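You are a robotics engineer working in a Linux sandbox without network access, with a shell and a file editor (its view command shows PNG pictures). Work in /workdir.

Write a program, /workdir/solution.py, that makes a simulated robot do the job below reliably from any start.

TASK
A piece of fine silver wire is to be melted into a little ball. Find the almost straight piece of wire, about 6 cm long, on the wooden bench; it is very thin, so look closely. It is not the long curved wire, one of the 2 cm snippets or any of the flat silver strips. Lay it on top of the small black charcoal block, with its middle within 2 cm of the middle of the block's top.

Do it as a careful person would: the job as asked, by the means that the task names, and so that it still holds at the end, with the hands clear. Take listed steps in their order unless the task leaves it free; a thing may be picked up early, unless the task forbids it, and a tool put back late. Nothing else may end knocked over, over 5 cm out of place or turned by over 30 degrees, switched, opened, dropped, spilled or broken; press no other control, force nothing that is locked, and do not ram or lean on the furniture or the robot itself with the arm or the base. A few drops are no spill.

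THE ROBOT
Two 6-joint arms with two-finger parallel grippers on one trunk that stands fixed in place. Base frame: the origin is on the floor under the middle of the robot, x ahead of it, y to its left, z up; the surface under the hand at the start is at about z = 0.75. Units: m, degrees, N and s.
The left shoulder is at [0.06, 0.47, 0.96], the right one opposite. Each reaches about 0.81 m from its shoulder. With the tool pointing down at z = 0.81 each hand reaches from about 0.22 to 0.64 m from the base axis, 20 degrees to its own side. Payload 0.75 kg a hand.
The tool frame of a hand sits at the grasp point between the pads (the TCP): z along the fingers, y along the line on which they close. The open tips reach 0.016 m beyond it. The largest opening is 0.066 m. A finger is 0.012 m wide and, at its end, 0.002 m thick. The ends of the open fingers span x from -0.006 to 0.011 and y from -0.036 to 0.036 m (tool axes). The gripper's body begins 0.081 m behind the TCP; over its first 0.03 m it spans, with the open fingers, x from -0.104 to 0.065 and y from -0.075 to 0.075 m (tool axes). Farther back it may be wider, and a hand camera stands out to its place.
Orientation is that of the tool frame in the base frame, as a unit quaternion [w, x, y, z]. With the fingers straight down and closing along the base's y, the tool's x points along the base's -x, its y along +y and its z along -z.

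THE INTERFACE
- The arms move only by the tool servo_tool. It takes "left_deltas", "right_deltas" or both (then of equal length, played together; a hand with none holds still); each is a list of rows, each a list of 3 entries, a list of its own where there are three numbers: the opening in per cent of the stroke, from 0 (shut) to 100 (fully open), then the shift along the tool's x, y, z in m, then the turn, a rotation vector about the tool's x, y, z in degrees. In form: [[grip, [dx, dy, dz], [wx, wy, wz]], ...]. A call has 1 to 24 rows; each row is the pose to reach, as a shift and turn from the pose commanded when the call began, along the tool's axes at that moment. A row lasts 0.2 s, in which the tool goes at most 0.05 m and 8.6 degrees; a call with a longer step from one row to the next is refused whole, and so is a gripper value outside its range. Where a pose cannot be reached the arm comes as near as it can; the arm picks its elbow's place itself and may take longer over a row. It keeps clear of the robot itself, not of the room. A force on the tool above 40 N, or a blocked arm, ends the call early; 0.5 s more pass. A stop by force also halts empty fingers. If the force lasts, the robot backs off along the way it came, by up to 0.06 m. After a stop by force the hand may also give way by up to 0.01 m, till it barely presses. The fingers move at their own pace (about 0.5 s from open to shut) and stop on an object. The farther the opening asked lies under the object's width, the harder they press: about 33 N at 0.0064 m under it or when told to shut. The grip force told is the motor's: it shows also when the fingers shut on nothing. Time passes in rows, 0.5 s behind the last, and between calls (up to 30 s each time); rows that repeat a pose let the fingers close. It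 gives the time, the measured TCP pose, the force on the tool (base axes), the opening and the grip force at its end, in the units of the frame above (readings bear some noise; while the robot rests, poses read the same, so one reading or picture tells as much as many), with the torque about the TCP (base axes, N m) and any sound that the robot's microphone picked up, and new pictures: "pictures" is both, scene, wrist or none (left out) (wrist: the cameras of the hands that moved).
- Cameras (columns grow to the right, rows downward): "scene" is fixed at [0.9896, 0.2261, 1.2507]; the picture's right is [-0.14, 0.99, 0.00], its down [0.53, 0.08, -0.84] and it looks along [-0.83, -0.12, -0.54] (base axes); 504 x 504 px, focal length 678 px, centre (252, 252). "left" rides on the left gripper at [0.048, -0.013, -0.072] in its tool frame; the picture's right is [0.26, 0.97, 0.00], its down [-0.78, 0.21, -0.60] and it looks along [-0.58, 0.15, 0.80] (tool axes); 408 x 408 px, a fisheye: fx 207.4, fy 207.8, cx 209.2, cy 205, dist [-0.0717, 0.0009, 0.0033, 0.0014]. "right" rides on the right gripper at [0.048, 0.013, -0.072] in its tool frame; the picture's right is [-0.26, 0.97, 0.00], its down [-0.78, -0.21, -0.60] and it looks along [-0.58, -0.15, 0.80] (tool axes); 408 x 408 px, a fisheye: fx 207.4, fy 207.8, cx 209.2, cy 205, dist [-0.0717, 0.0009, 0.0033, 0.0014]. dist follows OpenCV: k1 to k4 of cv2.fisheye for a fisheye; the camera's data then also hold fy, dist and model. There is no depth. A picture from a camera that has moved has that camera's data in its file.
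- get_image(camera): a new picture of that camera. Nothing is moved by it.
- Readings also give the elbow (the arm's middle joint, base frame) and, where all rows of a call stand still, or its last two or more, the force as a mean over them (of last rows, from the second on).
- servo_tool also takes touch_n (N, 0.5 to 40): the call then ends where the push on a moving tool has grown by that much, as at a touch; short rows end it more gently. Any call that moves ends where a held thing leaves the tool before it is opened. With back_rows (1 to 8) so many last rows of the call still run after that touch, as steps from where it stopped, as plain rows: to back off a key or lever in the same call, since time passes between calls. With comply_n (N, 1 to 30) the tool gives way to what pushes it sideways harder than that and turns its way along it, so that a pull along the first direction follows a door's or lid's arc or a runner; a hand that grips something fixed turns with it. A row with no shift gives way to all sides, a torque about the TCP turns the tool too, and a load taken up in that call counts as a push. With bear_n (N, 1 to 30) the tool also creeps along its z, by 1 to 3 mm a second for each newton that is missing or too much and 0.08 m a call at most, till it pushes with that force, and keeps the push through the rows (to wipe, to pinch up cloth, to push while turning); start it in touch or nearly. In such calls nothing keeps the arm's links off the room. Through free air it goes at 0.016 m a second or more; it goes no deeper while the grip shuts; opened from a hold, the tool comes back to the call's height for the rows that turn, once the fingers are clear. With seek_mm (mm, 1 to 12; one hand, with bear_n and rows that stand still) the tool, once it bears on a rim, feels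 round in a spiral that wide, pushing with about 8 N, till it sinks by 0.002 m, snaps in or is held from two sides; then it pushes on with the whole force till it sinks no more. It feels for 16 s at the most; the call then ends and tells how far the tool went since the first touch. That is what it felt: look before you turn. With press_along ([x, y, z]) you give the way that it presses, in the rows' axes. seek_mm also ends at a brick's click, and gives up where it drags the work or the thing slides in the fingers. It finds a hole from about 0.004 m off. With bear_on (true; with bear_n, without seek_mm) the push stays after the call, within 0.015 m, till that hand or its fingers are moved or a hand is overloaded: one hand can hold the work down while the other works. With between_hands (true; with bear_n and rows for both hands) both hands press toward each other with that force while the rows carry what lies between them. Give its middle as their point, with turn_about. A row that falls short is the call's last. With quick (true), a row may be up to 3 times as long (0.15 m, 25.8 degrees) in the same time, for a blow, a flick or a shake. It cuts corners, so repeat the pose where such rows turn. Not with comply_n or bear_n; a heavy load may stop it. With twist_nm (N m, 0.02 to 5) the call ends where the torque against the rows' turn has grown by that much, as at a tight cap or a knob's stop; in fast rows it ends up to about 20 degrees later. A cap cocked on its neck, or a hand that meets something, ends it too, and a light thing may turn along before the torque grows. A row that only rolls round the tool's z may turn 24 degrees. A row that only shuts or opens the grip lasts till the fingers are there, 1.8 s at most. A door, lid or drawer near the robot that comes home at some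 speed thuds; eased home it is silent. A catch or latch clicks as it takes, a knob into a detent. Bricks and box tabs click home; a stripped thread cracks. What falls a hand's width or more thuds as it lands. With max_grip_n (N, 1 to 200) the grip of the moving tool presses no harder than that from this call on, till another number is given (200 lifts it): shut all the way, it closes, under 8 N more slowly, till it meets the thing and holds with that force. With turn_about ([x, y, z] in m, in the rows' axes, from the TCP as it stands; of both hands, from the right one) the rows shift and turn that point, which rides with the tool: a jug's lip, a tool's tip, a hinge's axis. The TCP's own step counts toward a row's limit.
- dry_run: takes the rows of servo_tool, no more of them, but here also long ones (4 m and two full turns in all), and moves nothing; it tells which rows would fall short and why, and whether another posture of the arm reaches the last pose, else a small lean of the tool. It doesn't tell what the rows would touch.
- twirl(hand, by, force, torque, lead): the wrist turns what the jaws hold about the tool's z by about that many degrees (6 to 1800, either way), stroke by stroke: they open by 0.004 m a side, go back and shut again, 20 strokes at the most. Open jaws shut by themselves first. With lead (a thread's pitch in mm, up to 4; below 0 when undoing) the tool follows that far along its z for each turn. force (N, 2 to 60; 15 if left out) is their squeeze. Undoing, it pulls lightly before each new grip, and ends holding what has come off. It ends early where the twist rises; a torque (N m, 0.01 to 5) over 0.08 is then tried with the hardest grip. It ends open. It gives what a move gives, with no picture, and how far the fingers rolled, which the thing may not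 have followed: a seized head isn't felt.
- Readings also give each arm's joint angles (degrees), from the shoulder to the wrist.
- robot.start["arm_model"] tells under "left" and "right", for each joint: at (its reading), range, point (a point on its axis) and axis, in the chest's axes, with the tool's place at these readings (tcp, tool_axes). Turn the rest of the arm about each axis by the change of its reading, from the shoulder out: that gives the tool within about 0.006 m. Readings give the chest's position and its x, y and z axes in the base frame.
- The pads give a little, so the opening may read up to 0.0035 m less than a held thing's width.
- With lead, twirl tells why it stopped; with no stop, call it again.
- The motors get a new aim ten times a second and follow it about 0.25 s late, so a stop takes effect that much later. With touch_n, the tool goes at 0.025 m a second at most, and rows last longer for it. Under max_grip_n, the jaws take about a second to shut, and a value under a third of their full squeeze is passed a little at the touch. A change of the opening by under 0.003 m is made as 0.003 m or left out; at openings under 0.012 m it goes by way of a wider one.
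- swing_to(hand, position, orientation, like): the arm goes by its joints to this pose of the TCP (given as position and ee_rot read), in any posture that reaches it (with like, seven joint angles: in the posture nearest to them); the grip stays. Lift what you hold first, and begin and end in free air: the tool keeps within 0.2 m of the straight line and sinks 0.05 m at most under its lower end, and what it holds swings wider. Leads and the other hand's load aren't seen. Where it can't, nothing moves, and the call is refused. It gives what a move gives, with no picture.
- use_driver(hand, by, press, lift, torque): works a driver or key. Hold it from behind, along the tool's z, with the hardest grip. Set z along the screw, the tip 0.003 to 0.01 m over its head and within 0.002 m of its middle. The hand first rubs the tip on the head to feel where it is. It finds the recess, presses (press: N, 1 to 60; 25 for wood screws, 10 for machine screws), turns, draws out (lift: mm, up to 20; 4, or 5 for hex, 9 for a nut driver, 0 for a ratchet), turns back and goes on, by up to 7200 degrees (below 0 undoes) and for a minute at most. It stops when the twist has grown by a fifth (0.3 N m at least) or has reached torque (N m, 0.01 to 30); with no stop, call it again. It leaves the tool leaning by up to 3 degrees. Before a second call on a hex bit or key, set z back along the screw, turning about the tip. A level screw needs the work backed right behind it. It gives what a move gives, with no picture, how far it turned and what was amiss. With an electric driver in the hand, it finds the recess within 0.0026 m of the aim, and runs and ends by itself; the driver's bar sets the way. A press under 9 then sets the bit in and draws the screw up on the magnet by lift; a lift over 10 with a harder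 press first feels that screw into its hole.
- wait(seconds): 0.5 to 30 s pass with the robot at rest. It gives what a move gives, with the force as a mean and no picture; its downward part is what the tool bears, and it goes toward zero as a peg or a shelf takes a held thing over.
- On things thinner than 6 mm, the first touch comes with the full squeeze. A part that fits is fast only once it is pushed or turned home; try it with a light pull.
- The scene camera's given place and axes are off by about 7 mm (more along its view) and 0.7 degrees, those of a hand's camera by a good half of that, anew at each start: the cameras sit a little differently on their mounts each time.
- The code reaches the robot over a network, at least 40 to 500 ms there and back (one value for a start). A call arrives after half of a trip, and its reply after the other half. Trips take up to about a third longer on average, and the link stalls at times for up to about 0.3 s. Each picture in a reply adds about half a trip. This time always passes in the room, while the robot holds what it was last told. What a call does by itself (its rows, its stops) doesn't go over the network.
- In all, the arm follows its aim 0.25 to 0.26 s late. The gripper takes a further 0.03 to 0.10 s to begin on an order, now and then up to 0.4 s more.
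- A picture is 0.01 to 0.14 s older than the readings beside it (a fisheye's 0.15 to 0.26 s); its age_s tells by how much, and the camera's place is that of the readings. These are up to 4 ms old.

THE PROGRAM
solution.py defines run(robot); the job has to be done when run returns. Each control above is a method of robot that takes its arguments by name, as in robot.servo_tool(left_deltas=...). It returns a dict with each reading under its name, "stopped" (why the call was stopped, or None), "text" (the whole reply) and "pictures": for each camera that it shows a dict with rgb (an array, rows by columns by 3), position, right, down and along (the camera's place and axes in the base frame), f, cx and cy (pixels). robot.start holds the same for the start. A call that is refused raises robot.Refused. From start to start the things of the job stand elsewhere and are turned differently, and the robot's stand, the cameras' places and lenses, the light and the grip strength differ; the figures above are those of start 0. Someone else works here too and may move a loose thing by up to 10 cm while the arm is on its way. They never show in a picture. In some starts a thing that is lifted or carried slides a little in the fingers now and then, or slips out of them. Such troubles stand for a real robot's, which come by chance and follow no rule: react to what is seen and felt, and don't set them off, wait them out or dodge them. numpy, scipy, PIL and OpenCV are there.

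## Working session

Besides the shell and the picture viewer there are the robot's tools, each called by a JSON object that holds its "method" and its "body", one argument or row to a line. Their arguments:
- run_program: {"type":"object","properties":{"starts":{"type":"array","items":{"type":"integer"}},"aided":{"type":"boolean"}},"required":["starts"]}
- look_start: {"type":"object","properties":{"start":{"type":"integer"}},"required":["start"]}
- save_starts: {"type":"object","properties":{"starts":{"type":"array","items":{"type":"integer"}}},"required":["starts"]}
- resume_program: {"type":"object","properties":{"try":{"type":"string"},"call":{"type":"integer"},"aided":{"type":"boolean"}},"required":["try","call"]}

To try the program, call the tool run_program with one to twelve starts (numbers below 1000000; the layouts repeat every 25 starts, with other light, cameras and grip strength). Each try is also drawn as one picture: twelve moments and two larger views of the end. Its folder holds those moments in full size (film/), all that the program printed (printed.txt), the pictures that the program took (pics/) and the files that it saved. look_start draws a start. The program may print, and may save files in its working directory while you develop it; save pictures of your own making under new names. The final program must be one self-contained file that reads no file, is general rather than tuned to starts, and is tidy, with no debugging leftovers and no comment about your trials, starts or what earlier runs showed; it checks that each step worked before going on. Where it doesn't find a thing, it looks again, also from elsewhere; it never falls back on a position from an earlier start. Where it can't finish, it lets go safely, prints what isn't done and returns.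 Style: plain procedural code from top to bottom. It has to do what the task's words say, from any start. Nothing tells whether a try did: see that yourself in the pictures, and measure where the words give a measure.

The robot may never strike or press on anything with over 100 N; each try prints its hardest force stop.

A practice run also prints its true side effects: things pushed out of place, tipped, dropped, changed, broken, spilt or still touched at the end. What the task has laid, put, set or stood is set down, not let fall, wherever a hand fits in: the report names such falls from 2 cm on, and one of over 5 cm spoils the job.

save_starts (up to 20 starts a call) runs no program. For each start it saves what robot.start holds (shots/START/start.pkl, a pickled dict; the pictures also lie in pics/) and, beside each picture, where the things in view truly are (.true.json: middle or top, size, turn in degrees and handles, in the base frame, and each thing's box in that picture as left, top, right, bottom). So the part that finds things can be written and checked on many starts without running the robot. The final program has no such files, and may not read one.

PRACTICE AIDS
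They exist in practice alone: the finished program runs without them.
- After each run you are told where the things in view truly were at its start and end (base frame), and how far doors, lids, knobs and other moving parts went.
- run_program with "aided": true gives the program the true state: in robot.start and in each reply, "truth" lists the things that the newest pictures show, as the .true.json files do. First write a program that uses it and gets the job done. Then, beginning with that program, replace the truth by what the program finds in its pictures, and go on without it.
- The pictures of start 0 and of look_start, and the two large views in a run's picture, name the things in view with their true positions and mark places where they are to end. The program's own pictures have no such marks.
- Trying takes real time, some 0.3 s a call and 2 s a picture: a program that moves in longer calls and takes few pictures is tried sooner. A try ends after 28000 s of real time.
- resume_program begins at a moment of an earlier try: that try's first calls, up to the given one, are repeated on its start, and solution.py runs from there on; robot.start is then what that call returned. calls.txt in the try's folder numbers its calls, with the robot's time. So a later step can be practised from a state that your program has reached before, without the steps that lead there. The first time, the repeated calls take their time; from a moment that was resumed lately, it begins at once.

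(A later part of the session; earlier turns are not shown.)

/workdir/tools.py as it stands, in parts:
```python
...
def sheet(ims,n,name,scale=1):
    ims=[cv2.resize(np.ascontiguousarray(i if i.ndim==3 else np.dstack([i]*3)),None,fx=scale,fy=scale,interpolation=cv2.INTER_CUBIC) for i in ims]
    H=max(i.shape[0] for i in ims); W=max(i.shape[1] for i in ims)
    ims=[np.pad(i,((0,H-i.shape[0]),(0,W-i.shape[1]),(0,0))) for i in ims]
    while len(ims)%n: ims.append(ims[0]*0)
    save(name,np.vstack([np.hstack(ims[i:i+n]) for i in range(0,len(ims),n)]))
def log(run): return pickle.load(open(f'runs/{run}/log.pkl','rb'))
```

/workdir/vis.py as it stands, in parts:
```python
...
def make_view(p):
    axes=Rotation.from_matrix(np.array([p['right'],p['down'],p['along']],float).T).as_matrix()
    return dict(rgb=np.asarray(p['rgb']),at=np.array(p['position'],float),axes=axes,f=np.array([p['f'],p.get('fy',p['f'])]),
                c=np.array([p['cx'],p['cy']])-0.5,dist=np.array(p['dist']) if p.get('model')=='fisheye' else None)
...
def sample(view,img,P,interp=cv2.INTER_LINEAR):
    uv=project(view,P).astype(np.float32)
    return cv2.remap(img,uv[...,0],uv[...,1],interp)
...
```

View /workdir/start0/pics/000_scene.png

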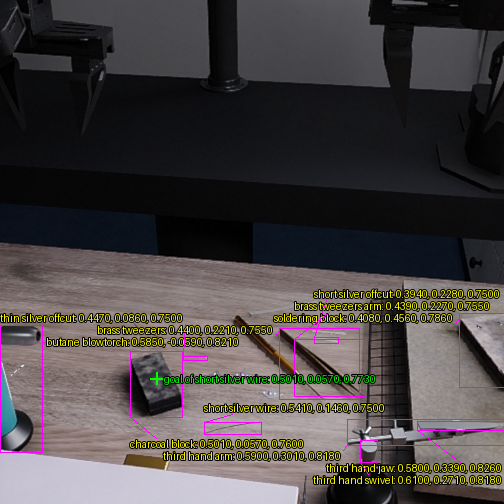

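View /workdir/start0/pics/000_left.png

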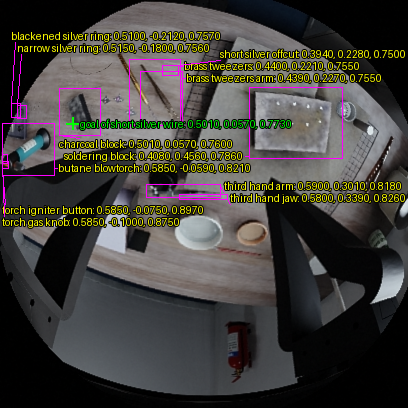

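```bash
cd /workdir; ls runs; for r in runs/01[0-8]*; do echo == $r; cat $r/printed.txt | cut -c1-330 | tail -n 12; done
```

```text
002_start0
003_start2
004_start0
004_start2
005_start0
006_start0
007_start3
008_start3
009_start3
010_start7
011_start7
012_start7
013_start7
014_start2
014_start7
015_start3
015_start7
016_start28
016_start32
017_start28
017_start7
018_start28
018_start7
== runs/010_start7
    narrow gap 0.0021 F 0.0 [-3.2, 6.2, 5.0] [0.3234, 0.2001, 0.766] ([0.327, 0.21, 0.75], -92.0, 0, [0.75, 0.751])
    press gap 0.0023 F 1.3 [-4.9, 3.6, 18.1] [0.3252, 0.1988, 0.7646] ([0.328, 0.208, 0.75], -92.0, 4, [0.749, 0.752])
    shut gap 0.0 F 25.8 [-7.7, 7.1, 17.2] [0.3247, 0.1983, 0.7643] ([0.326, 0.207, 0.75], -92.0, 0, [0.75, 0.751])
    up [(25.4, 0.7646, -1.8), (25.7, 0.7688, -10.3), (25.9, 0.7808, -9.9), (25.8, 0.7921, -9.6)]
    lifted gap 0.0 F 25.5 [-1.9, 1.6, -9.9] [0.318, 0.2061, 0.8113] ([0.31, 0.2, 0.75], -38.0, 180, [0.75, 0.751])
=== {'press': 12, 'lean': -12}
    narrow gap 0.0021 F 0.2 [-0.3, -0.2, 5.6] [0.3094, 0.1929, 0.7646] ([0.31, 0.2, 0.75], -38.0, 180, [0.75, 0.751])
    press gap 0.0021 F 0.0 [0.9, -1.9, 19.2] [0.311, 0.1913, 0.763] ([0.312, 0.199, 0.75], -38.0, 180, [0.75, 0.751])
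    shut gap 0.0 F 26.3 [2.4, -3.0, 18.4] [0.3124, 0.1914, 0.7634] ([0.314, 0.2, 0.752], -54.0, 109, [0.732, 0.773])
    up [(25.4, 0.7644, 0.5), (26.0, 0.7661, -8.5), (25.5, 0.7782, -8.9), (26.1, 0.7897, -8.9)]
    lifted gap 0.0 F 25.8 [-1.3, 1.1, -8.9] [0.303, 0.2023, 0.8086] None
scene []
== runs/011_start7
[0.3347, 0.1689, 0.8432] 25.6 [([0.312, 0.199, 0.75], -40.0, 180, [0.75, 0.751])]
[0.3743, 0.1375, 0.8625] 26.2 [([0.312, 0.199, 0.75], -40.0, 180, [0.75, 0.751])]
[0.3761, 0.1369, 0.8624] 25.8 [([0.312, 0.199, 0.75], -40.0, 180, [0.75, 0.751])]
== runs/012_start7
    press gap 0.012 F 0.0 [-0.2, 0.3, 10.8] [0.3279, 0.0774, 0.7648]
    unload gap 0.012 F 0.2 [-1.5, 1.0, 0.2] [0.3267, 0.0788, 0.7647]
    shut gap 0.0 F 0.1 [1.3, -1.9, 2.0] [0.3263, 0.08, 0.7645]
    wait gap 0.0 F 0.0 [1.7, -1.8, 2.3] [0.3263, 0.08, 0.7645]
    press gap 0.0 F 0.2 [1.0, -0.7, 8.0] [0.3265, 0.08, 0.7644]
    up gap 0.0 F 0.1 [-2.3, 2.4, -9.4] [0.3224, 0.0866, 0.7851]
=== 12 10 0 7
    press gap 0.008 F 0.4 [-0.6, 3.0, 15.1] [0.3256, 0.0807, 0.7644]
    shut gap 0.0007 F 1.3 [-4.0, 1.7, 15.2] [0.3225, 0.0794, 0.7643]
    wait gap 0.0007 F 1.5 [-4.0, 3.1, 14.7] [0.3225, 0.0794, 0.7643]
    press gap 0.0007 F 1.2 [-3.5, 3.9, 15.1] [0.3226, 0.0794, 0.7643]
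    up gap 0.0002 F 0.1 [-0.1, -1.2, -9.8] [0.3187, 0.0872, 0.7789]
== runs/013_start7
    press gap 0.008 F 0.8 [-7.6, 6.7, 10.6] [0.3217, 0.1924, 0.7648] ([0.326, 0.204, 0.75], -90.0, 0, [0.75, 0.751])
    shut gap 0.0007 F 1.9 [-6.2, 4.4, 12.7] [0.3204, 0.191, 0.7648] ([0.324, 0.203, 0.753], -86.0, 26, [0.743, 0.763])
    up [(1.5, 0.765, -4.9), (0.8, 0.7725, -10.0), (1.2, 0.784, -9.9), (1.6, 0.7953, -9.0)]
    lifted gap 0.0007 F 1.6 [-2.8, 1.2, -9.6] [0.3147, 0.1994, 0.8156] ([0.317, 0.212, 0.803], -87.0, 25, [0.793, 0.814])
    HELD
    released gap 0.0053 F 0.1 [-1.8, 0.8, -9.9] [0.3181, 0.1952, 0.8016] ([0.328, 0.201, 0.75], -89.0, 0, [0.75, 0.751])
=== {'press': 6, 'pre': 12, 'force': 7, 'lean': 8}
    narrow gap 0.0087 F 0.1 [-4.7, 3.0, 4.7] [0.3292, 0.1822, 0.7718] ([0.328, 0.201, 0.75], -89.0, 0, [0.75, 0.751])
    press gap 0.0092 F 1.1 [-12.8, 11.7, 16.1] [0.3296, 0.182, 0.7673] ([0.328, 0.201, 0.75], -89.0, 0, [0.75, 0.751])
    shut gap 0.0 F 25.4 [-10.3, 9.2, 10.5] [0.3305, 0.1788, 0.7674] ([0.333, 0.199, 0.75], -94.0, 0, [0.75, 0.751])
    up [(25.9, 0.7672, -7.2), (25.5, 0.7741, -10.4), (26.0, 0.7862, -9.9), (25.6, 0.7972, -10.6)]
    lifted gap 0.0 F 26.0 [-2.0, 1.6, -10.7] [0.3249, 0.1859, 0.8171] ([0.333, 0.199, 0.75], -94.0, 0, [0.75, 0.751])
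== runs/014_start2
 8 6.1 0.0/11.6/1.3 0.0/ 6.6/1.7 0.0/ 6.8/1.5 0.0/ 6.5/1.8 0.0/ 5.7/2.2 0.0/ 6.4/1.3 0.0/ 6.3/1.1 0.0/ 6.0/1.8
 9 6.1 0.0/ 5.9/1.2 0.0/ 6.0/1.9 0.0/ 6.2/1.1 0.0/ 6.8/1.8 0.0/ 6.5/1.9 0.0/ 6.6/1.1 0.0/ 6.4/1.1 0.0/ 5.9/1.9
10 6.1 0.0/ 6.1/1.2 0.0/ 6.9/1.8 0.0/ 6.6/1.2 0.0/ 6.0/1.7 0.0/ 6.3/1.7 0.0/ 6.8/1.1 0.0/ 6.6/1.1 0.0/ 6.4/1.8
11 8.0 0.0/ 0.1/1.2 0.0/ 0.0/2.0 0.0/ 0.0/1.3 0.0/ 0.0/1.7 0.0/ 0.0/2.1 0.0/ 0.0/1.1 0.0/25.4/1.3 0.0/26.2/1.7
12 8.0 0.0/ 0.1/1.3 0.0/ 0.1/1.8 0.0/ 0.1/1.3 0.0/ 0.1/1.9 0.0/ 0.1/1.9 0.0/ 0.0/1.1 0.0/ 0.1/1.1 0.0/ 0.1/1.7
13 8.0 0.0/ 0.1/1.3 0.0/ 0.0/2.3 0.0/ 0.1/1.3 0.0/ 0.0/1.9 0.0/ 0.0/1.8 0.0/ 0.2/1.1 0.0/ 0.0/1.3 0.0/ 0.1/1.9
14 9.9 0.0/18.9/1.5 0.0/19.0/2.1 0.0/18.1/1.3 0.0/18.8/2.0 0.0/18.9/1.8 0.0/17.5/1.3 0.0/19.1/1.5 0.0/18.4/1.8
15 9.9 0.0/19.6/1.4 0.0/19.4/2.2 0.0/17.1/1.3 0.0/18.1/1.8 0.0/18.7/1.8 0.0/18.7/1.3 0.0/15.2/1.3 0.0/14.8/1.8
16 10.9 0.0/ 6.5/1.5 0.0/ 6.4/2.0 0.0/ 5.9/1.3 0.0/ 6.5/1.9 0.0/ 6.6/2.1 0.0/ 5.7/1.5 0.0/ 6.0/1.3 0.0/ 6.5/2.0
18 12.2 0.0/ 0.0/1.5 0.0/ 0.1/2.1 1.0/ 0.2/1.3 0.3/ 0.0/1.9 0.6/ 0.0/2.1 0.0/ 0.0/1.3 0.3/ 0.1/1.3 0.0/25.4/1.9
21 14.1 0.0/19.5/1.7 0.0/19.2/2.2 0.0/19.1/1.6 0.0/19.2/2.3 0.0/19.2/2.2 0.0/ 4.8/1.5 0.0/ 4.8/1.5 0.0/ 6.5/2.3
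== runs/014_start7
 8 6.0 0.0/ 7.9/1.0 0.0/ 6.1/1.4 0.0/ 6.1/1.0 0.0/ 6.1/1.4 0.0/ 6.2/1.4 0.0/ 6.5/1.0 0.0/ 5.8/1.4 0.0/ 6.4/1.6
 9 6.0 0.0/ 6.2/1.0 0.0/ 6.2/1.6 0.0/ 6.4/1.0 0.0/ 6.5/1.6 0.0/ 6.3/1.4 0.0/ 6.0/1.0 0.0/ 6.5/0.8 0.0/ 6.2/1.6
10 6.0 0.0/ 6.2/0.8 0.0/ 6.5/1.4 0.0/ 6.7/1.0 0.0/ 6.5/1.4 0.0/ 5.9/1.4 0.0/ 6.6/0.8 0.0/ 6.0/1.0 0.0/ 6.8/1.6
11 8.0 0.0/ 0.1/1.0 0.0/ 0.2/1.7 0.0/ 0.1/1.0 0.0/ 0.0/1.6 0.0/ 0.0/1.6 0.0/ 0.0/1.0 0.0/ 0.0/1.0 0.0/ 0.1/1.6
12 8.0 0.0/ 0.0/1.0 0.0/ 0.1/1.4 0.0/ 0.0/0.8 0.0/ 0.1/1.6 0.0/ 0.1/1.6 0.0/ 0.0/1.0 0.0/ 0.0/1.0 0.0/ 0.0/1.6
13 8.0 0.0/ 0.1/1.0 0.2/ 0.1/1.6 0.7/ 0.1/0.8 0.0/24.2/1.6 0.0/ 0.1/1.6 0.0/ 0.0/0.9 0.0/ 0.1/0.8 0.0/ 0.1/1.6
14 9.9 0.0/19.7/1.0 0.0/19.0/1.8 0.0/17.1/1.0 0.0/19.5/1.6 0.0/19.4/1.4 0.0/19.3/0.8 0.0/16.8/1.0 0.0/19.4/1.6
15 9.9 0.0/19.2/1.2 0.0/19.2/1.6 0.0/18.7/1.0 0.0/16.9/1.6 0.0/19.6/1.6 0.0/19.7/1.0 0.0/ 9.0/1.0 0.0/19.9/1.6
16 11.0 0.0/ 5.9/1.2 0.0/ 6.2/1.8 0.0/ 6.3/1.0 0.0/ 6.4/1.6 0.0/ 5.5/1.6 0.0/ 0.0/1.0 0.0/ 6.7/1.0 0.0/ 6.4/1.6
18 12.0 0.2/ 0.1/1.0 0.9/ 0.1/1.6 0.0/ 0.1/1.0 0.0/ 0.0/1.8 0.0/ 0.0/1.8 0.0/ 0.1/1.2 0.0/ 0.0/1.0 0.0/ 0.0/1.6
21 14.0 0.0/19.4/1.4 0.0/19.5/2.0 0.0/19.1/1.5 0.0/19.1/2.0 0.0/19.0/2.0 0.0/ 6.7/1.2 0.0/ 0.0/1.2 0.0/ 6.8/1.9
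== runs/015_start3
      6.5/ 0.0 z16.1 Fz  9 w0 t180 | off 0.5 h 1.0 | SHUT 0.0/ 9.0 z16.4 Fz 10 w1 t170 | UP 0.0/ 4.5 z48.5 Fz -8 w0 t180 
  settle 6 [-1.1  0.9 -3.4] [0.2 0.3 0.1]
{'pre': 9, 'unload': 0.007} 
      6.1/ 0.0 z16.7 Fz -0 w0 t180 | 6.1/ 0.1 z16.8 Fz -4 w0 t180 | off -0.5 h 1.8 | SHUT 0.0/ 6.8 z17.1 Fz -2 w0 t180 | UP 0.0/ 6.2 z65.3 Fz -8 w0 t180 
{'pre': 12} 
      8.0/ 0.0 z16.2 Fz  9 w0 t180 | off 0.7 h 2.0 | SHUT 0.0/ 0.0 z16.5 Fz  9 w2 t99 | UP 0.0/ 0.1 z46.8 Fz -9 w0 t0 
  settle 6 [ 0.4  1.7 -2. ] [0.3 0.2 0.3]
{'pre': 12, 'unload': 0.007} 
      8.0/ 0.1 z17.5 Fz  1 w0 t0 | 8.0/ 0.1 z17.5 Fz -4 w0 t0 | off 1.4 h 2.7 | SHUT 0.0/ 0.2 z17.6 Fz -3 w0 t0 | UP 0.0/ 0.0 z65.7 Fz -8 w0 t0 
{'pre': 12, 'lean': 10, 'unload': 0.007} 
      8.0/ 0.0 z17.3 Fz  9 w0 t0 | 8.0/ 0.0 z17.5 Fz  2 w0 t0 | off -0.1 h 1.3 | SHUT 0.0/ 0.1 z17.7 Fz  2 w-676 t132 | UP 0.0/ 0.1 z57.1 Fz -9 none 
scene []
== runs/015_start7
look survey 335 347 shift [10.7 10.   2. ] twist [ 0.7  2.4 -0.1] tip [0.4263 0.0643 0.9297]
{'pre': 9} 
      6.0/ 0.1 z15.5 Fz  6 w0 t0 | off -0.2 h 1.5 | SHUT 0.0/ 6.5 z15.6 Fz 13 w0 t1 | UP 0.0/ 6.4 z58.6 Fz-10 w0 t0 
{'pre': 9, 'unload': 0.007} 
      6.4/ 0.1 z15.5 Fz  6 w0 t0 | 6.4/ 0.0 z15.3 Fz -2 w0 t0 | off -1.1 h 2.0 | SHUT 0.0/ 4.0 z15.6 Fz -2 w-731 t120 | UP 0.0/ 4.2 z66.0 Fz -8 none 
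scene []
== runs/016_start28
look survey 414 441 shift [-6.5  1.8  1.8] twist [-0.9  0.4  0.4] tip [0.4135 0.0555 0.9331]
[12, 6, 1] 8.1/ 0.1 z16.0 Fz  7 w0 t0 | off 1.3 h 1.1 | SHUT 0.0/26.3 z16.0 Fz  5 w6 t20 | 0.0/26.6 z16.2 Fz -1 w6 t20 | 0.0/26.8 z17.3 Fz -4 w7 t19 | UP 0.0/26.4 z41.0 Fz -8 w31 t19 HELD
[12, 6, 3, 0.003] 9.5/ 0.5 z16.2 Fz  8 w0 t0 | 9.5/ 0.0 z16.3 Fz  3 w0 t0 | off 0.7 h 1.5 | SHUT 0.0/20.7 z17.0 Fz  4 w0 t0 | 0.0/21.1 z17.1 Fz -1 w0 t0 | 0.0/20.7 z18.2 Fz -5 w0 t0 | UP 0.0/21.0 z42.5 Fz -8 w0 t0 
  settle 6 [-0.3  0.1 -2.9] [0.1 0.1 0. ]
[12, 6, 1, 0.012] 9.8/ 0.0 z16.3 Fz  7 w0 t0 | off 0.3 h 1.3 | SHUT 0.0/18.1 z16.9 Fz  4 w0 t1 | 0.0/17.2 z17.1 Fz  1 w0 t0 | 0.0/17.9 z17.4 Fz -4 w0 t0 | UP 0.0/17.9 z38.1 Fz -8 w0 t0 
[12, 6, 1] 7.6/ 0.0 z16.1 Fz  7 w0 t0 | off -0.1 h 1.3 | SHUT 0.0/ 0.9 z16.1 Fz  6 w-706 t9 | 0.0/ 0.1 z16.3 Fz -1 w-750 t0 | 0.0/ 0.0 z16.5 Fz -5 w-750 t0 | UP 0.0/ 0.0 z40.1 Fz -8 w-750 t0 
no wire {'score': 0.180594339966774, 'at': array([0.43133402, 0.02189946, 0.75      ]), 'heading': np.float64(-68.5), 'side': -1, 'on': 0.2946704626083374, 'beyond': 0.0008887350559234619}
== runs/016_start32
look survey 270 338 shift [16.3 24.5 -6.2] twist [1.3 2.  0. ] tip [0.4354 0.078  0.927 ]
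[12, 6, 1] 7.9/ 0.0 z14.7 Fz  9 w0 t0 | off 0.1 h -1.9 | SHUT 0.6/ 1.5 z14.8 Fz  6 w1 t20 | 0.4/ 1.6 z14.9 Fz -0 w4 t20 | 0.6/ 1.2 z19.5 Fz-10 w8 t20 | UP 0.6/ 1.4 z48.0 Fz-10 w37 t19 HELD
[12, 6, 3, 0.003] 9.7/ 0.8 z15.0 Fz  9 w0 t180 | 9.7/ 0.1 z15.1 Fz  1 w0 t180 | off -0.6 h -1.2 | SHUT 0.0/20.1 z15.5 Fz  6 w2 t110 | 0.0/20.0 z15.6 Fz -8 w2 t117 | 0.0/20.2 z23.2 Fz-10 w0 t180 | UP 0.0/20.2 z51.6 Fz -9 w0 t180 
[12, 6, 1, 0.012] 9.7/ 0.6 z15.1 Fz  8 w0 t180 | off 1.7 h -1.5 | SHUT 0.0/11.7 z15.3 Fz 11 w1 t176 | 0.0/11.8 z16.0 Fz -3 w0 t180 | 0.0/11.5 z20.5 Fz-10 w0 t180 | UP 0.0/12.2 z48.2 Fz -9 w0 t180 
[12, 6, 1] 8.3/ 0.0 z15.0 Fz  8 w0 t180 | off 0.5 h -1.9 | SHUT 0.9/ 0.7 z14.8 Fz 11 w0 t180 | 0.8/ 0.0 z15.1 Fz  0 w1 t161 | 0.6/ 0.0 z20.2 Fz-10 w0 t180 | UP 0.6/ 0.0 z48.9 Fz-10 w0 t180 HELD
[12, 6, 3, 0.003] 8.7/ 0.5 z14.9 Fz 10 w0 t180 | 8.3/ 0.0 z15.0 Fz  1 w0 t180 | off 0.4 h -1.8 | SHUT 0.8/ 0.0 z15.3 Fz  2 w2 t112 | 0.8/ 0.1 z15.9 Fz -9 w2 t116 | 0.8/ 0.0 z24.0 Fz-10 w0 t180 | UP 0.8/ 0.0 z53.0 Fz-10 w0 t180 HELD
[12, 6, 1, 0.012] 9.2/ 0.0 z14.9 Fz  7 w0 t180 | off -0.8 h -1.8 | SHUT 0.0/22.2 z15.4 Fz  9 w1 t177 | 0.0/21.9 z15.7 Fz -6 w0 t180 | 0.0/21.8 z20.7 Fz -9 w0 t180 | UP 0.0/21.6 z48.6 Fz-10 w0 t180 
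STOPPED stopped in row 2 (left hand): the held thing left the tool; the comman
[12, 6, 1] 7.8/ 0.0 z14.8 Fz  8 w0 t180 | off -0.5 h -1.6 | SHUT 0.6/ 2.9 z14.8 Fz  6 w1 t160 | 0.0/ 0.0 z15.9 Fz  1 w0 t180 | 0.0/ 0.1 z17.3 Fz-10 w0 t180 | UP 0.0/ 0.1 z45.2 Fz-10 w0 t180 
[12, 6, 3, 0.003] 8.4/ 1.0 z14.9 Fz  9 w0 t180 | 8.3/ 0.4 z15.0 Fz  2 w0 t180 | off 0.7 h -1.6 | SHUT 0.0/21.7 z15.8 Fz  3 w2 t110 | 0.0/22.1 z15.7 Fz -8 w0 t180 | 0.0/22.0 z24.5 Fz-10 w0 t180 | UP 0.0/21.8 z53.9 Fz-10 w0 t180 
[12, 6, 1, 0.012] 9.7/ 0.4 z14.9 Fz 10 w0 t180 | off 1.2 h -1.8 | SHUT 0.0/15.5 z14.9 Fz  8 w-706 t78 | 0.0/15.4 z15.1 Fz -3 w-750 t0 | 0.0/15.9 z19.0 Fz-10 w-750 t0 | UP 0.0/15.4 z47.9 Fz-11 w-750 t0 
scene []
== runs/017_start28
look survey 416 443 shift [-6.5  1.8  1.8] twist [-0.9  0.4  0.4] tip [0.4112 0.0554 0.9329]
[3, 1] 66.1/ 0.0 z16.1 Fz  6 w0 t0 | off -0.4 -1.1 h 0.8 roll -0.02 | SHUT 0.0/11.0 z16.4 Fz  4 w-697 t88 | 0.0/10.4 z16.1 Fz  3 w-750 t0 | 0.0/10.3 z16.2 Fz -6 w-750 t0 | UP 0.0/10.4 z30.8 Fz -7 w-750 t0 
== runs/017_start7
look survey 331 348 shift [10.7 10.   2. ] twist [ 0.7  2.4 -0.1] tip [0.4263 0.0641 0.9294]
STOPPED stopped in row 2 (left hand): the held thing left the tool; the comman
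[3, 1] 65.5/ 0.1 z15.2 Fz  9 w0 t0 | off 2.6 1.0 h 1.1 roll -0.20 | SHUT 57.0/ 2.0 z15.2 Fz  6 w0 t5 | 38.0/ 0.1 z16.1 Fz  0 w0 t0 | 23.0/ 0.1 z16.7 Fz-10 w0 t0 | UP 0.0/ 6.8 z37.0 Fz -9 w0 t0 
[5, 1] 65.8/ 0.2 z15.1 Fz  9 w0 t0 | off -1.2 -0.2 h 1.0 roll 0.03 | SHUT 49.9/ 3.3 z15.2 Fz  9 w0 t1 | 33.6/ 0.2 z15.8 Fz -4 w0 t0 | 9.2/ 0.1 z20.1 Fz -8 w-695 t90 | UP 0.0/26.1 z39.7 Fz-10 w-695 t90 
scene []
== runs/018_start28
[3, 12] 65.8/0.0 z16.1 Fz8 w0 t0 | off 0.8 0.3 h 0.9 roll -0.08 | 66.1/0.2 z16.0 Fz17 w0 t0 | off 1.0 0.3 h 0.8 roll -0.06 | 66.1/0.0 z16.1 Fz9 w0 t0 | off 1.1 0.3 h 0.8 roll -0.03 | 
     SHUT 57.1/2.9 z16.0 Fz7 w3 t11 | 57.1/2.2 z16.0 Fz8 w3 t11 | UP 56.3/0.1 z35.2 Fz-1 w0 t0 
[4, 12, 86] 66.1/0.0 z16.2 Fz7 w0 t0 | off 1.1 -0.0 h 0.9 roll -0.34 | 66.1/0.8 z16.2 Fz16 w0 t0 | off 1.2 -0.1 h 0.9 roll -0.47 | 66.1/0.1 z16.2 Fz8 w0 t0 | off 1.0 -0.0 h 0.9 roll -0.48 | 
     SHUT 57.1/1.6 z16.1 Fz7 w0 t0 | 57.4/0.8 z16.1 Fz7 w0 t0 | UP 56.8/0.0 z32.9 Fz-8 w0 t0 
[2, 8, 82] 65.5/0.0 z16.2 Fz6 w0 t0 | off -0.8 0.9 h 0.8 roll 0.18 | 64.7/0.0 z16.2 Fz13 w0 t0 | off -0.2 0.3 h 0.9 roll -0.03 | 65.5/0.1 z16.3 Fz9 w0 t0 | off -0.5 0.4 h 0.9 roll 0.18 | 
     SHUT 58.2/2.6 z16.2 Fz7 w0 t0 | 58.2/3.0 z16.2 Fz7 w0 t0 | UP 53.2/0.1 z34.5 Fz-8 w0 t0 
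[3, 12] 66.1/0.0 z16.4 Fz7 w0 t0 | off 0.4 -0.2 h 1.2 roll -0.12 | 66.1/0.1 z16.3 Fz15 w0 t0 | off 0.4 -0.1 h 1.1 roll -0.25 | 66.1/0.0 z16.4 Fz8 w0 t0 | off 0.4 -0.1 h 1.2 roll -0.16 | 
     SHUT 63.8/2.2 z16.3 Fz7 w0 t0 | 63.8/1.9 z16.3 Fz9 w0 t0 | UP 56.0/0.0 z34.0 Fz-8 w0 t0 
[4, 12, 86] 66.1/0.1 z15.9 Fz9 w0 t0 | off 0.3 1.0 h 0.6 roll -0.09 | 66.1/0.3 z15.9 Fz16 w0 t0 | off 0.3 0.9 h 0.7 roll -0.21 | 66.1/0.1 z15.9 Fz8 w0 t0 | off 0.3 1.0 h 0.6 roll -0.10 | 
     SHUT 64.4/3.9 z15.9 Fz9 w0 t0 | 64.4/2.6 z15.9 Fz8 w0 t0 | UP 56.0/0.0 z35.8 Fz-5 w0 t0 
[2, 8, 82] 65.5/0.0 z16.0 Fz6 w0 t0 | off -0.2 0.5 h 0.9 roll -0.03 | 66.1/0.2 z15.9 Fz11 w0 t0 | off 0.1 0.3 h 0.8 roll -0.21 | 66.1/0.1 z15.9 Fz7 w0 t0 | off 0.2 0.3 h 0.8 roll -0.17 | 
     SHUT 64.1/2.9 z15.9 Fz9 w0 t0 | 64.1/3.2 z15.9 Fz11 w0 t0 | UP 52.9/0.1 z36.1 Fz-6 w0 t0 
== runs/018_start7
[3, 12] 65.5/0.2 z15.3 Fz8 w0 t0 | off -1.8 0.5 h 1.4 roll 0.32 | 64.4/0.1 z15.0 Fz20 w0 t0 | off -1.2 0.7 h 1.5 roll 0.17 | 65.8/0.0 z15.4 Fz7 w0 t0 | off -1.9 0.7 h 1.7 roll 0.33 | 
     SHUT 56.8/0.1 z15.1 Fz6 w1 t2 | 56.8/0.0 z15.0 Fz6 w1 t2 | UP 53.8/0.1 z46.0 Fz-10 w0 t0 
[4, 12, 86] 65.5/0.0 z15.1 Fz8 w0 t0 | off -1.3 0.2 h 1.5 roll -0.01 | 64.9/0.0 z14.8 Fz19 w0 t0 | off -1.2 0.1 h 1.2 roll -0.13 | 66.0/0.1 z15.1 Fz8 w0 t0 | off -1.5 0.4 h 1.5 roll 0.00 | 
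     SHUT 57.3/0.3 z15.1 Fz6 w0 t0 | 57.3/0.0 z15.1 Fz7 w0 t0 | UP 57.3/0.0 z42.7 Fz-10 w0 t0 
[2, 8, 82] 65.8/0.1 z14.9 Fz8 w0 t0 | off -0.7 0.4 h 1.2 roll 0.08 | 65.3/0.0 z14.9 Fz15 w0 t0 | off -0.2 0.2 h 1.2 roll -0.16 | 66.0/0.1 z15.0 Fz10 w0 t0 | off -0.4 0.3 h 1.2 roll -0.13 | 
     SHUT 54.5/0.1 z15.4 Fz8 w0 t4 | 54.5/0.1 z15.4 Fz8 w0 t4 | UP 54.5/0.1 z42.4 Fz-11 w0 t0 
[3, 12] 65.1/0.0 z15.2 Fz8 w0 t0 | off 1.4 1.4 h 1.3 roll -0.01 | 64.2/0.0 z14.9 Fz20 w0 t0 | off 1.6 1.7 h 1.3 roll -0.15 | 65.3/0.0 z15.2 Fz6 w0 t0 | off 1.1 1.7 h 1.5 roll -0.08 | 
     SHUT 56.8/1.6 z15.3 Fz6 w0 t3 | 56.8/1.4 z15.3 Fz7 w0 t3 | UP 56.4/0.1 z45.8 Fz-9 w0 t0 
[4, 12, 86] 65.5/0.1 z15.1 Fz7 w0 t0 | off 0.7 1.9 h 1.5 roll -0.16 | 64.6/0.0 z14.8 Fz22 w0 t0 | off 1.4 1.9 h 1.3 roll -0.29 | 66.0/0.0 z15.2 Fz6 w0 t0 | off 0.7 1.9 h 1.5 roll -0.06 | 
     SHUT 57.5/2.6 z15.4 Fz7 w0 t5 | 57.5/2.8 z15.5 Fz8 w0 t4 | UP 56.8/0.1 z45.5 Fz-9 w0 t0 
[2, 8, 82] 65.5/0.1 z15.2 Fz8 w0 t0 | off -0.7 -0.5 h 1.5 roll 0.13 | 65.1/0.0 z15.0 Fz16 w0 t0 | off -0.1 -0.2 h 1.4 roll -0.15 | 65.8/0.1 z15.1 Fz9 w0 t0 | off -0.5 -0.4 h 1.5 roll -0.03 | 
     SHUT 54.5/1.7 z14.9 Fz8 w1 t111 | 54.5/1.7 z14.9 Fz8 w1 t111 | UP 54.1/0.1 z42.5 Fz-9 w1 t111 
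```

```bash
cd /workdir; ls tmp | head -100; for i in 1 2 3 4; do echo "--- exp$i"; head -c 1800 exp$i.py; done; ls runs/002_start0/pics runs/003_start2/pics | head -80; python -c "import mujoco" 
```

```text
a.png
b.png
m0.png
m1.png
m2.png
--- exp1
def run(robot):
    try: trial(robot)
    finally: pickle.dump(LOG,open('log.pkl','wb'))
def trial(robot):
    begin(robot)
    tips=[]
    for p,hd,ln in (([0.45,0.2,0.93],-30,0),([0.42,0.05,0.93],-45,10)):
        r=goto(robot,p,tool_axes(hd,ln),100,hold=3,pictures='wrist'); tips.append(find_tips(r)); print(tips[-1]); look('survey')
    S['tip']=max(tips,key=lambda t:t[2])[0]
    at=np.array(truth_of('short silver wire')['centre'],float); hd=-66
    for lean in (30,15,0):
        r=goto(robot,[at[0],at[1],0.82],tool_axes(hd,lean),100,hold=3,pictures='wrist'); v=look('hover')
        w=wire_candidates(v,at,0.075,1,hd+np.arange(-20,21,1.))[0]; print(w); at=w['at']; hd=w['heading']
        R=tool_axes(hd,lean)
        r=goto(robot,[at[0],at[1],0.785],R,25,rel=True,hold=3,pictures='wrist'); v=look('low')
        r=goto(robot,[at[0],at[1],0.765],R,25,rel=True,step=0.01,hold=3,pictures='wrist'); v=look('lower')
        r=goto(robot,[at[0],at[1],0.744],R,25,rel=True,step=0.004,hold=3,pictures='both'); v=look('down')
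        t,Rt=tip_now(); print('off along/across/up',np.round(1000*np.array([(t-at)@unit(hd),(t-at)@unit(hd+90),t[2]-0.75]),1),'tilt',np.round(Rotation.from_matrix(Rt@R.T).as_rotvec(degrees=True),1),r['left_contact_force'],r['left_position'])
        r=send(robot,*S['cmd','left'],0,hold=4,pictures='wrist'); print('shut',r['left_finger_gap'],r['left_finger_force'],r['left_position'])
        p,Rc=S['cmd','left']
        r=send(robot,p+[0,0,0.06],Rc,0,step=0.01,hold=3,pictures='both'); look('lift'); print('lifted',r['left_finger_gap'],r['left_finger_force'],truth_of('short silver wire'))
        r=send(robot,p+[0,0,0.003],Rc,0,step=0.006,hold=3)
        r=send(robot,*S['cmd','left'],20,hold=3,pictures='wrist')
        r=send(robot,p+[0,0,0.07],Rc,20,step=0.01,hold=3--- exp2
def run(robot):
    try: trial(robot)
    finally: pickle.dump(LOG,open('log.pkl','wb'))
def swing(robot,h,p,R):
    q=Rotation.from_matrix(R).as_quat()
    S['r']=robot.swing_to(hand=h,position=list(p),orientation=[q[3],q[0],q[1],q[2]]); S['cmd',h]=(np.array(p,float),R)
def trial(robot):
    begin(robot)
    r=goto(robot,[0.42,0.05,0.93],tool_axes(-45,10),100,hold=3,pictures='wrist'); t=find_tips(r); print(t); S['tip']=t[0]; look('survey')
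    at=[0.46,0.01]; hd=-50
    for lean in (-20,-10,0,10,20,30):
        if lean<0: at=[0.36,0.07]
        else: at=[0.36,0.03]
        R=tool_axes(hd,lean)
        goto(robot,[at[0],at[1],0.80],R,20,hold=3)
        goto(robot,[at[0],at[1],0.775],R,20,rel=True,step=0.01,hold=3,pictures='wrist'); look()
        goto(robot,[at[0],at[1],0.757],R,20,rel=True,step=0.005,hold=2)
        zs=[]
        for k in range(14):
            z0=tip_now()[0][2]; p,Rc=S['cmd','left']
            r=send(robot,p-[0,0,0.0015],Rc,20); zs.append((round(tip_now()[0][2]*1000-750,1),r['left_contact_force'][2]))
            if r['left_contact_force'][2]>9.5: break
        r=send(robot,*S['cmd','left'],20,pictures='wrist'); look()
        t,Rt=tip_now(); print('LEAN',lean,'height',round(t[2]*1000-750,2),np.round(Rotation.from_matrix(Rt@R.T).as_rotvec(degrees=True),1),[(float(a),b) for a,b in zs])
        p,Rc=S['cmd','left']; send(robot,p+[0,0,0.06],Rc,20)
    # side view by the other hand
    goto(robot,[0.38,0.0,0.9],tool_axes(0,0),60,hold=2)
    swing(robot,'right',[0.38,-0.15,0.93],tool_axes(90,45))
    r=send(robot,[0.38,-0.075,0.915],tool_axes(90,45),100,h='right',step=0.01,hold=3,pictures='wrist')
    goto(robot,[0.38,0.0,0.9],tool_axes(0,0),0,hold=4)
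    LOG.append(robot.get_image(camera='right'))
--- exp3
def run(robot):
    try: trial(robot)
    finally: pickle.dump(LOG,open('log.pkl','wb'))
def trial(robot):
    begin(robot)
    r=toward(robot,[0.42,0.05,0.93],tool_axes(-45,10),100,hold=3,pictures='wrist'); t=find_tips(r); print(t); S['tip']=t[0]; look('survey')
    at=np.array(truth_of('short silver wire')['centre'],float); hd=-66
    for lean,force,press in ((0,3,2),(0,8,2),(15,3,2),(28,3,2),(0,200,2)):
        print('=== lean',lean,'force',force,'press',press)
        toward(robot,[at[0],at[1],0.85],tool_axes(hd,lean),20)
        toward(robot,[at[0],at[1],0.80],tool_axes(hd,lean),20,hold=2); v=snap(robot,'hover')
        w=wire_candidates(v,at,0.06,1,hd+np.arange(-20,21,1.))[0]; print(w)
        if w['score']<0.45 or np.linalg.norm(w['at']-at)>0.025: print('no wire'); return
        at=w['at']; hd=w['heading']; R=tool_axes(hd,lean)
        g=at+unit(hd)*(-0.005 if lean==0 else 0)
        settle(robot,[g[0],g[1],0.775],R,20,step=0.01); snap(robot,'low')
        settle(robot,[g[0],g[1],0.757],R,20,step=0.005)
        r=shift_by(robot,Z3,Z3,20,hold=7,bear_n=press); print(r['text'][-300:].split('\n')[-1],r['left_contact_force'],r['left_position']); snap(robot,'down')
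        e,a=miss(np.array([g[0],g[1],0.75]),R); print('off along/across/up',np.round(1000*np.array([e@unit(hd),e@unit(hd+90),e[2]]),1),'tilt',np.round(a,1))
        r=shift_by(robot,Z3,Z3,0,hold=9,max_grip_n=force,pictures='wrist'); print('shut',r['left_finger_gap'],r['left_finger_force'],r['left_contact_force'],r['left_position'],wire_truth(r))
        r=shift_by(robot,[0,0,0.05],Z3,0,step=0.005,hold=2,pictures='both'); print('lifted',r['left_finger_gap'],r['left_finger_force'],r['left_position'],wire_truth(r))
        if not wire_truth(r): return
        settle(robot,[g[0],g[1],0.757],R,0,step=0.005,tol=0--- exp4
def run(robot):
    try: trial(robot)
    finally: pickle.dump(LOG,open('log.pkl','wb'))
def brief(tag,r):
    print('   ',tag,'gap',r['left_finger_gap'],'F',r['left_finger_force'],r['left_contact_force'],r['left_position'],wire_truth(r))
def trial(robot):
    begin(robot)
    r=toward(robot,[0.42,0.05,0.93],tool_axes(-45,10),100,hold=3,pictures='wrist'); t=find_tips(r); S['tip']=t[0]; look('survey')
    off=None
    for lean,grip,force,press in CASES:
        print('=== lean',lean,'grip',grip,'force',force,'press',press)
        t=truth_of('short silver wire'); c=np.array(t['centre'],float); hd=(t['yaw']+(23.5 if t['tilt']<90 else -23.5)+150)%180-150
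        at=c+(0 if off is None else off)
        toward(robot,[at[0],at[1],0.83],tool_axes(hd,lean),60,max_grip_n=200)
        settle(robot,[at[0],at[1],0.785],tool_axes(hd,lean),60,tol=0.004,ztol=0.005,atol=3); v=snap(robot,'hover')
        w=wire_candidates(v,at,0.055,1,hd+np.arange(-8,9,1.))[0]
        if w['score']<0.5 or np.linalg.norm(w['at']-at)>0.025: print('no wire',w); return
        at=w['at']; hd=w['heading']; R=tool_axes(hd,lean); off=at-c
        g=at+unit(hd)*(-0.005 if lean==0 else 0)
        settle(robot,[g[0],g[1],0.765],R,18,step=0.01); snap(robot,'low')
        settle(robot,[g[0],g[1],0.755],R,18,step=0.005)
        r=shift_by(robot,Z3,Z3,18,hold=5,bear_n=1); brief('touch',r)
        r=shift_by(robot,Z3,Z3,6,hold=3); brief('narrow',r)
        r=shift_by(robot,Z3,Z3,6,hold=5,bear_n=press); brief('press',r); snap(robot,'down')
        e,a=miss(np.array([g[0],g[1],0.75]),R); print('    off along/across/up',np.round(1000*np.array([e@unit(hd),e@unit(hd+90),e[2]]),1),'tilt',np.round(a,1))
        r=shift_by(robot,Z3,Z3,grip,hold=5,max_grip_n=force,pictures='wrist'); brief('shut',r)
        r=shift_by(robot,[0runs/002_start0/pics:
000_left.json
000_left.png
000_right.json
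000_right.png
000_scene.json
000_scene.png
001_scene.json
001_scene.png
002_left.json
002_left.png
003_left.json
003_left.png
004_left.json
004_left.png
004_scene.json
004_scene.png
005_left.json
005_left.png
005_scene.json
005_scene.png
006_left.json
006_left.png
007_left.json
007_left.png
007_scene.json
007_scene.png
008_left.json
008_left.png
008_scene.json
008_scene.png
009_left.json
009_left.png
009_scene.json
009_scene.png

runs/003_start2/pics:
000_left.json
000_left.png
000_right.json
000_right.png
000_scene.json
000_scene.png
```

```bash
cd /workdir; ls runs/004_start2/pics runs/004_start0/pics | tr '\n' ' '; cat runs/004_start2/printed.txt | cut -c1-400; cat runs/004_start0/printed.txt | cut -c1-400
```

```text
runs/004_start0/pics: 000_left.json 000_left.png 000_right.json 000_right.png 000_scene.json 000_scene.png 002_scene.json 002_scene.png 003_left.json 003_left.png 004_left.json 004_left.png 006_left.json 006_left.png 007_left.json 007_left.png 009_left.json 009_left.png 010_left.json 010_left.png 010_scene.json 010_scene.png 011_left.json 011_left.png 012_left.json 012_left.png 012_scene.json 012_scene.png 014_left.json 014_left.png 016_left.json 016_left.png 016_scene.json 016_scene.png 017_left.json 017_left.png 018_left.json 018_left.png 019_left.json 019_left.png 021_left.json 021_left.png 021_scene.json 021_scene.png 022_left.json 022_left.png 023_left.json 023_left.png 023_scene.json 023_scene.png 025_left.json 025_left.png 027_left.json 027_left.png 027_scene.json 027_scene.png 028_left.json 028_left.png 029_left.json 029_left.png 030_left.json 030_left.png 032_left.json 032_left.png 032_scene.json 032_scene.png 033_left.json 033_left.png 034_left.json 034_left.png 034_scene.json 034_scene.png 036_left.json 036_left.png 038_left.json 038_left.png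 038_scene.json 038_scene.png  runs/004_start2/pics: 000_left.json 000_left.png 000_right.json 000_right.png 000_scene.json 000_scene.png 002_scene.json 002_scene.png 003_left.json 003_left.png 004_left.json 004_left.png 006_left.json 006_left.png 007_left.json 007_left.png 009_left.json 009_left.png 010_left.json 010_left.png 010_scene.json 010_scene.png 011_left.json 011_left.png 012_left.json 012_left.png 012_scene.json 012_scene.png 014_left.json 014_left.png 016_left.json 016_left.png 016_scene.json 016_scene.png 017_left.json 017_left.png 018_left.json 018_left.png 020_left.json 020_left.png 021_left.json 021_left.png 021_scene.json 021_scene.png 022_left.json 022_left.png 023_left.json 023_left.png 023_scene.json 023_scene.png 025_left.json 025_left.png 027_left.json 027_left.png 027_scene.json 027_scene.png 028_left.json 028_left.png 029_left.json 029_left.png 031_left.json 031_left.png 032_left.json 032_left.png 032_scene.json 032_scene.png 033_left.json 033_left.png 034_left.json 034_left.png 034_scene.json 034_scene.png 036_left.json 036_left.png 038_left.json 038_left.png 038_scene.json 038_scene.png (array([0.00538884, 0.00052239, 0.02087758]), np.float64(1.076880302488803), np.float32(20.813358))
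look survey 236 281 shift [-6.8 -1.4  8.5] twist [ 3.2 -6.6 -5. ] tip [0.4433 0.2001 0.9414]
(array([0.00607975, 0.00085578, 0.02054684]), np.float64(0.1485933493038658), np.float32(51.116074))
look survey 314 352 shift [-11.1  -3.6   5.8] twist [ 1.7 -7.8 -3.8] tip [0.4191 0.051  0.9292]
look hover 159 188 shift [-17.4   2.7   3. ] twist [ 2.2 -7.4 -6.3] tip [0.3484 0.1286 0.8077]
{'score': 0.6863922476768494, 'at': array([0.3452148 , 0.12375103, 0.75      ]), 'heading': np.float64(-66.0), 'side': 1, 'on': 0.824550986289978, 'beyond': 0.18217074871063232}
look low 142 167 shift [-19.4   2.6   3.2] twist [ 2.7 -7.3 -6.1] tip [0.349  0.1208 0.8025]
look lower 41 48 shift [-20.3   4.7   2. ] twist [ 3.1 -6.9 -6.6] tip [0.3423 0.1259 0.7618]
STOPPED stopped in row 7 (left hand): the force on the tool passed its limit at 40 N (the readings are from after the stop); the commanded pose is now the measured one
look down 13 20 shift [-21.2   0.1   2.4] twist [ 5.3 -5.5 -4.2] tip [0.3439 0.1184 0.7539]
off along/across/up [ 4.4 -3.4  3.9] tilt [1.6 1.3 2.3] [-0.1, 0.3, -0.3] [0.3643, 0.1236, 0.7722]
shut 0.0 25.5 [0.3642, 0.124, 0.7721]
look lift 147 172 shift [-18.7   2.6   3. ] twist [ 2.6 -7.3 -6.2] tip [0.3431 0.1247 0.8015]
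lifted 0.0 25.1 {'name': 'short silver wire', 'centre': [0.354, 0.12, 0.75], 'size': [0.054, 0.024, 0.001], 'yaw': -90.0, 'tilt': 0, 'foot_top_z': [0.75, 0.751]}
released {'name': 'short silver wire', 'centre': [0.354, 0.12, 0.75], 'size': [0.054, 0.024, 0.001], 'yaw': -90.0, 'tilt': 0, 'foot_top_z': [0.75, 0.751]}
look hover 202 238 shift [-12.7  -0.7   4.6] twist [ 1.4 -7.2 -6.3] tip [0.3516 0.1225 0.8245]
{'score': 0.34502243995666504, 'at': array([0.39046225, 0.11261919, 0.75      ]), 'heading': np.float64(-47.0), 'side': -1, 'on': 0.4599494934082031, 'beyond': 0.12123870849609375}
look low 155 180 shift [-13.5  -4.8   6.2] twist [ 1.4 -6.7 -7. ] tip [0.3858 0.1104 0.7874]
look lower 120 135 shift [-14.5  -5.6   6.4] twist [ 1.3 -6.8 -7.2] tip [0.3911 0.1096 0.7666]
look down 93 102 shift [-15.8  -6.2   6.3] twist [ 1.3 -6.6 -7.4] tip [0.3927 0.1085 0.7518]
off along/across/up [ 4.5 -1.2  1.8] tilt [-0.8 -0.3 -0.1] [-1.2, 1.0, 21.6] [0.4106, 0.1146, 0.7669]
STOPPED stopped in row 1 (left hand): the force on the tool passed its limit at 40 N (the readings are from after the stop); the commanded pose is now the measured one
shut 0.0 0.1 [0.4148, 0.1179, 0.7668]
look lift 183 213 shift [-13.3  -5.1   6.6] twist [ 1.6 -6.8 -6.9] tip [0.3941 0.1178 0.7971]
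lifted 0.0 0.1 {'name': 'short silver wire', 'centre': [0.354, 0.12, 0.75], 'size': [0.054, 0.024, 0.001], 'yaw': -90.0, 'tilt': 0, 'foot_top_z': [0.75, 0.751]}
released {'name': 'short silver wire', 'centre': [0.354, 0.12, 0.75], 'size': [0.054, 0.024, 0.001], 'yaw': -90.0, 'tilt': 0, 'foot_top_z': [0.75, 0.751]}
look hover 219 262 shift [-8.4 -2.   3.7] twist [ 1.6 -7.  -5.8] tip [0.3951 0.117  0.8219]
{'score': 0.2961947023868561, 'at': array([0.40653502, 0.09010995, 0.75      ]), 'heading': np.float64(-67.0), 'side': -1, 'on': 0.4910648465156555, 'beyond': 0.281477689743042}
look low 189 200 shift [-7.8 -2.7  2.9] twist [ 1.5 -6.9 -5.8] tip [0.4081 0.0886 0.785 ]
look lower 157 172 shift [-8.1 -3.3  3.3] twist [ 1.5 -6.8 -6. ] tip [0.4097 0.0869 0.7687]
look down 139 154 shift [-8.5 -3.4  3.3] twist [ 1.4 -6.8 -6.2] tip [0.4067 0.0887 0.7519]
off along/across/up [ 1.3 -0.4  1.9] tilt [-0.4 -0.3 -0.8] [2.7, -1.4, 17.1] [0.4196, 0.0871, 0.769]
shut 0.0 25.5 [0.4199, 0.0865, 0.7697]
look lift 187 205 shift [-7.2 -2.5  2.7] twist [ 1.6 -6.7 -6. ] tip [0.3984 0.0986 0.7768]
lifted 0.0 25.9 {'name': 'short silver wire', 'centre': [0.354, 0.12, 0.75], 'size': [0.054, 0.024, 0.001], 'yaw': -90.0, 'tilt': 0, 'foot_top_z': [0.75, 0.751]}
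released {'name': 'short silver wire', 'centre': [0.354, 0.12, 0.75], 'size': [0.054, 0.024, 0.001], 'yaw': -90.0, 'tilt': 0, 'foot_top_z': [0.75, 0.751]}
(array([ 0.01127152, -0.00340121,  0.01412298]), np.float64(1.1399436345592449), np.float32(44.66407))
look survey 310 348 shift [-3.1 -6.7 -2.8] twist [-1.9 -0.1  3.3] tip [0.4458 0.1933 0.9274]
(array([ 0.01163969, -0.00319735,  0.01346147]), np.float64(0.9985260321270459), np.float32(90.31862))
look survey 332 372 shift [-3.7 -6.5 -1.2] twist [-2.6  0.6  3.1] tip [0.4188 0.0508 0.9317]
look hover 130 138 shift [-1.5 -8.2  1.3] twist [-1.9  0.9  3.5] tip [0.5451 0.1431 0.8261]
{'score': 0.8424155712127686, 'at': array([0.53250689, 0.13913581, 0.75      ]), 'heading': np.float64(-67.0), 'side': 1, 'on': 0.9970594644546509, 'beyond': 0.21435952186584473}
look low 98 105 shift [-1.  -7.6  1.6] twist [-1.9  0.9  3.7] tip [0.5356 0.1394 0.789 ]
look lower 72 81 shift [-0.9 -7.7  1.2] twist [-2.   0.8  3.7] tip [0.5326 0.1404 0.7656]
look down 54 61 shift [-1.2 -7.6  1.3] twist [-1.9  0.9  3.8] tip [0.5314 0.14   0.7495]
off along/across/up [-1.3 -0.6 -0.5] tilt [0.1 0.  0. ] [-13.0, 10.6, 15.2] [0.5365, 0.1449, 0.7657]
STOPPED stopped in row 1 (left hand): the force on the tool passed its limit at 40 N (the readings are from after the stop); the commanded pose is now the measured one
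shut 0.0125 0.1 [0.5354, 0.1418, 0.7656]
look lift 107 114 shift [-0.9 -7.9  1.1] twist [-1.8  0.9  3.7] tip [0.526  0.1411 0.7925]
lifted 0.0 24.9 {'name': 'short silver wire', 'centre': [0.54, 0.144, 0.75], 'size': [0.054, 0.024, 0.001], 'yaw': -88.0, 'tilt': 0, 'foot_top_z': [0.75, 0.751]}
released {'name': 'short silver wire', 'centre': [0.54, 0.144, 0.75], 'size': [0.054, 0.024, 0.001], 'yaw': -88.0, 'tilt': 0, 'foot_top_z': [0.75, 0.751]}
look hover 160 173 shift [-2.4 -9.5 -0.4] twist [-2.1  0.5  3.6] tip [0.5317 0.1419 0.8245]
{'score': 0.42046838998794556, 'at': array([0.46553196, 0.12103587, 0.75      ]), 'heading': np.float64(-84.0), 'side': -1, 'on': 0.5961971879005432, 'beyond': 0.18077445030212402}
look low 88 100 shift [ -2.6 -11.3  -0.8] twist [-1.8  0.5  3.8] tip [0.4622 0.1229 0.767 ]
look lower 75 87 shift [ -2.5 -11.1  -0.4] twist [-1.8  0.6  3.8] tip [0.4635 0.1196 0.7645]
look down 85 96 shift [ -2.5 -11.    0. ] twist [-1.9  0.6  3.8] tip [0.4729 0.1169 0.7651]
off along/across/up [ 4.9  6.9 15.1] tilt [-1.3 -2.  -0.2] [5.3, -3.5, 4.2] [0.4782, 0.1201, 0.7812]
shut 0.0 25.3 [0.4779, 0.1203, 0.7803]
look lift 148 165 shift [ -2.8 -10.8  -0.4] twist [-1.8  0.6  3.7] tip [0.4662 0.121  0.7994]
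lifted 0.0 26.1 {'name': 'short silver wire', 'centre': [0.54, 0.144, 0.75], 'size': [0.054, 0.024, 0.001], 'yaw': -88.0, 'tilt': 0, 'foot_top_z': [0.75, 0.751]}
released {'name': 'short silver wire', 'centre': [0.54, 0.144, 0.75], 'size': [0.054, 0.024, 0.001], 'yaw': -88.0, 'tilt': 0, 'foot_top_z': [0.75, 0.751]}
look hover 226 252 shift [ -4.4 -11.4  -2.9] twist [-2.   0.1  3.5] tip [0.4663 0.125  0.8229]
{'score': 0.3997032940387726, 'at': array([0.53887614, 0.10096397, 0.75      ]), 'heading': np.float64(-92.0), 'side': 1, 'on': 0.4606809616088867, 'beyond': 0.0575234591960907}
look low 132 139 shift [ -4.5 -13.1   6.2] twist [-2.7 -0.7  3.5] tip [0.5232 0.1003 0.7994]
look lower 126 132 shift [ -6.2 -11.5  -1.3] twist [-1.9  0.2  3.2] tip [0.5247 0.1015 0.7925]
look down 113 119 shift [ -5.6 -11.3  -2. ] twist [-2.   0.1  3.4] tip [0.5269 0.1042 0.7826]
off along/across/up [ -2.9 -12.1  32.6] tilt [-0.1 -0.3  0.7] [-6.5, 4.0, 4.4] [0.5346, 0.1032, 0.7976]
shut 0.0 25.5 [0.5344, 0.1043, 0.7932]
look lift 171 180 shift [ -4.8 -11.4  -3.2] twist [-1.8  0.1  3.1] tip [0.521  0.1095 0.8145]
lifted 0.0 25.9 {'name': 'short silver wire', 'centre': [0.54, 0.144, 0.75], 'size': [0.054, 0.024, 0.001], 'yaw': -88.0, 'tilt': 0, 'foot_top_z': [0.75, 0.751]}
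released {'name': 'short silver wire', 'centre': [0.54, 0.144, 0.75], 'size': [0.054, 0.024, 0.001], 'yaw': -88.0, 'tilt': 0, 'foot_top_z': [0.75, 0.751]}
```

```bash
cd /workdir; cat > tmp/f1.py <<'E'
import sys; sys.path.insert(0,'.')
from tools import *
import vis
from scipy.spatial.transform import Rotation
ims=[]
for run in ('016_start28','016_start32','018_start7'):
    L=log(run)
    for r in L:
        if 'left' in r.get('pictures',{}) and r['left_finger_gap']>0.065 and r['left_position'][2]<0.96:
            v=vis.make_view(r['pictures']['left']); w,x,y,z=r['left_ee_rot']; R=Rotation.from_quat([x,y,z,w]).as_matrix(); p=np.array(r['left_position'])
            v['at']=R.T@(v['at']-p); v['axes']=R.T@v['axes']
            X,Z=np.meshgrid(np.arange(-0.03,0.03,0.0002),np.arange(-0.04,0.03,0.0002))
            im=vis.sample(v,v['rgb'],np.dstack([X,X*0+0.033,Z]),cv2.INTER_CUBIC)
            im=(255*(im/255.)**0.55).astype('u1')
            for k in range(-3,4): im[:, min(299,int((k*0.01+0.03)/0.0002))][::6]=(255,0,0)
            for k in range(-4,3): im[int((k*0.01+0.04)/0.0002)][::6]=(255,0,0)
            ims.append(im); ims.append((255*(v['rgb'][150:330,120:400]/255.)**0.55).astype('u1')); break
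sheet(ims,2,'tmp/a.png',1.3)
E
python tmp/f1.py
```

```text
(no output)
```

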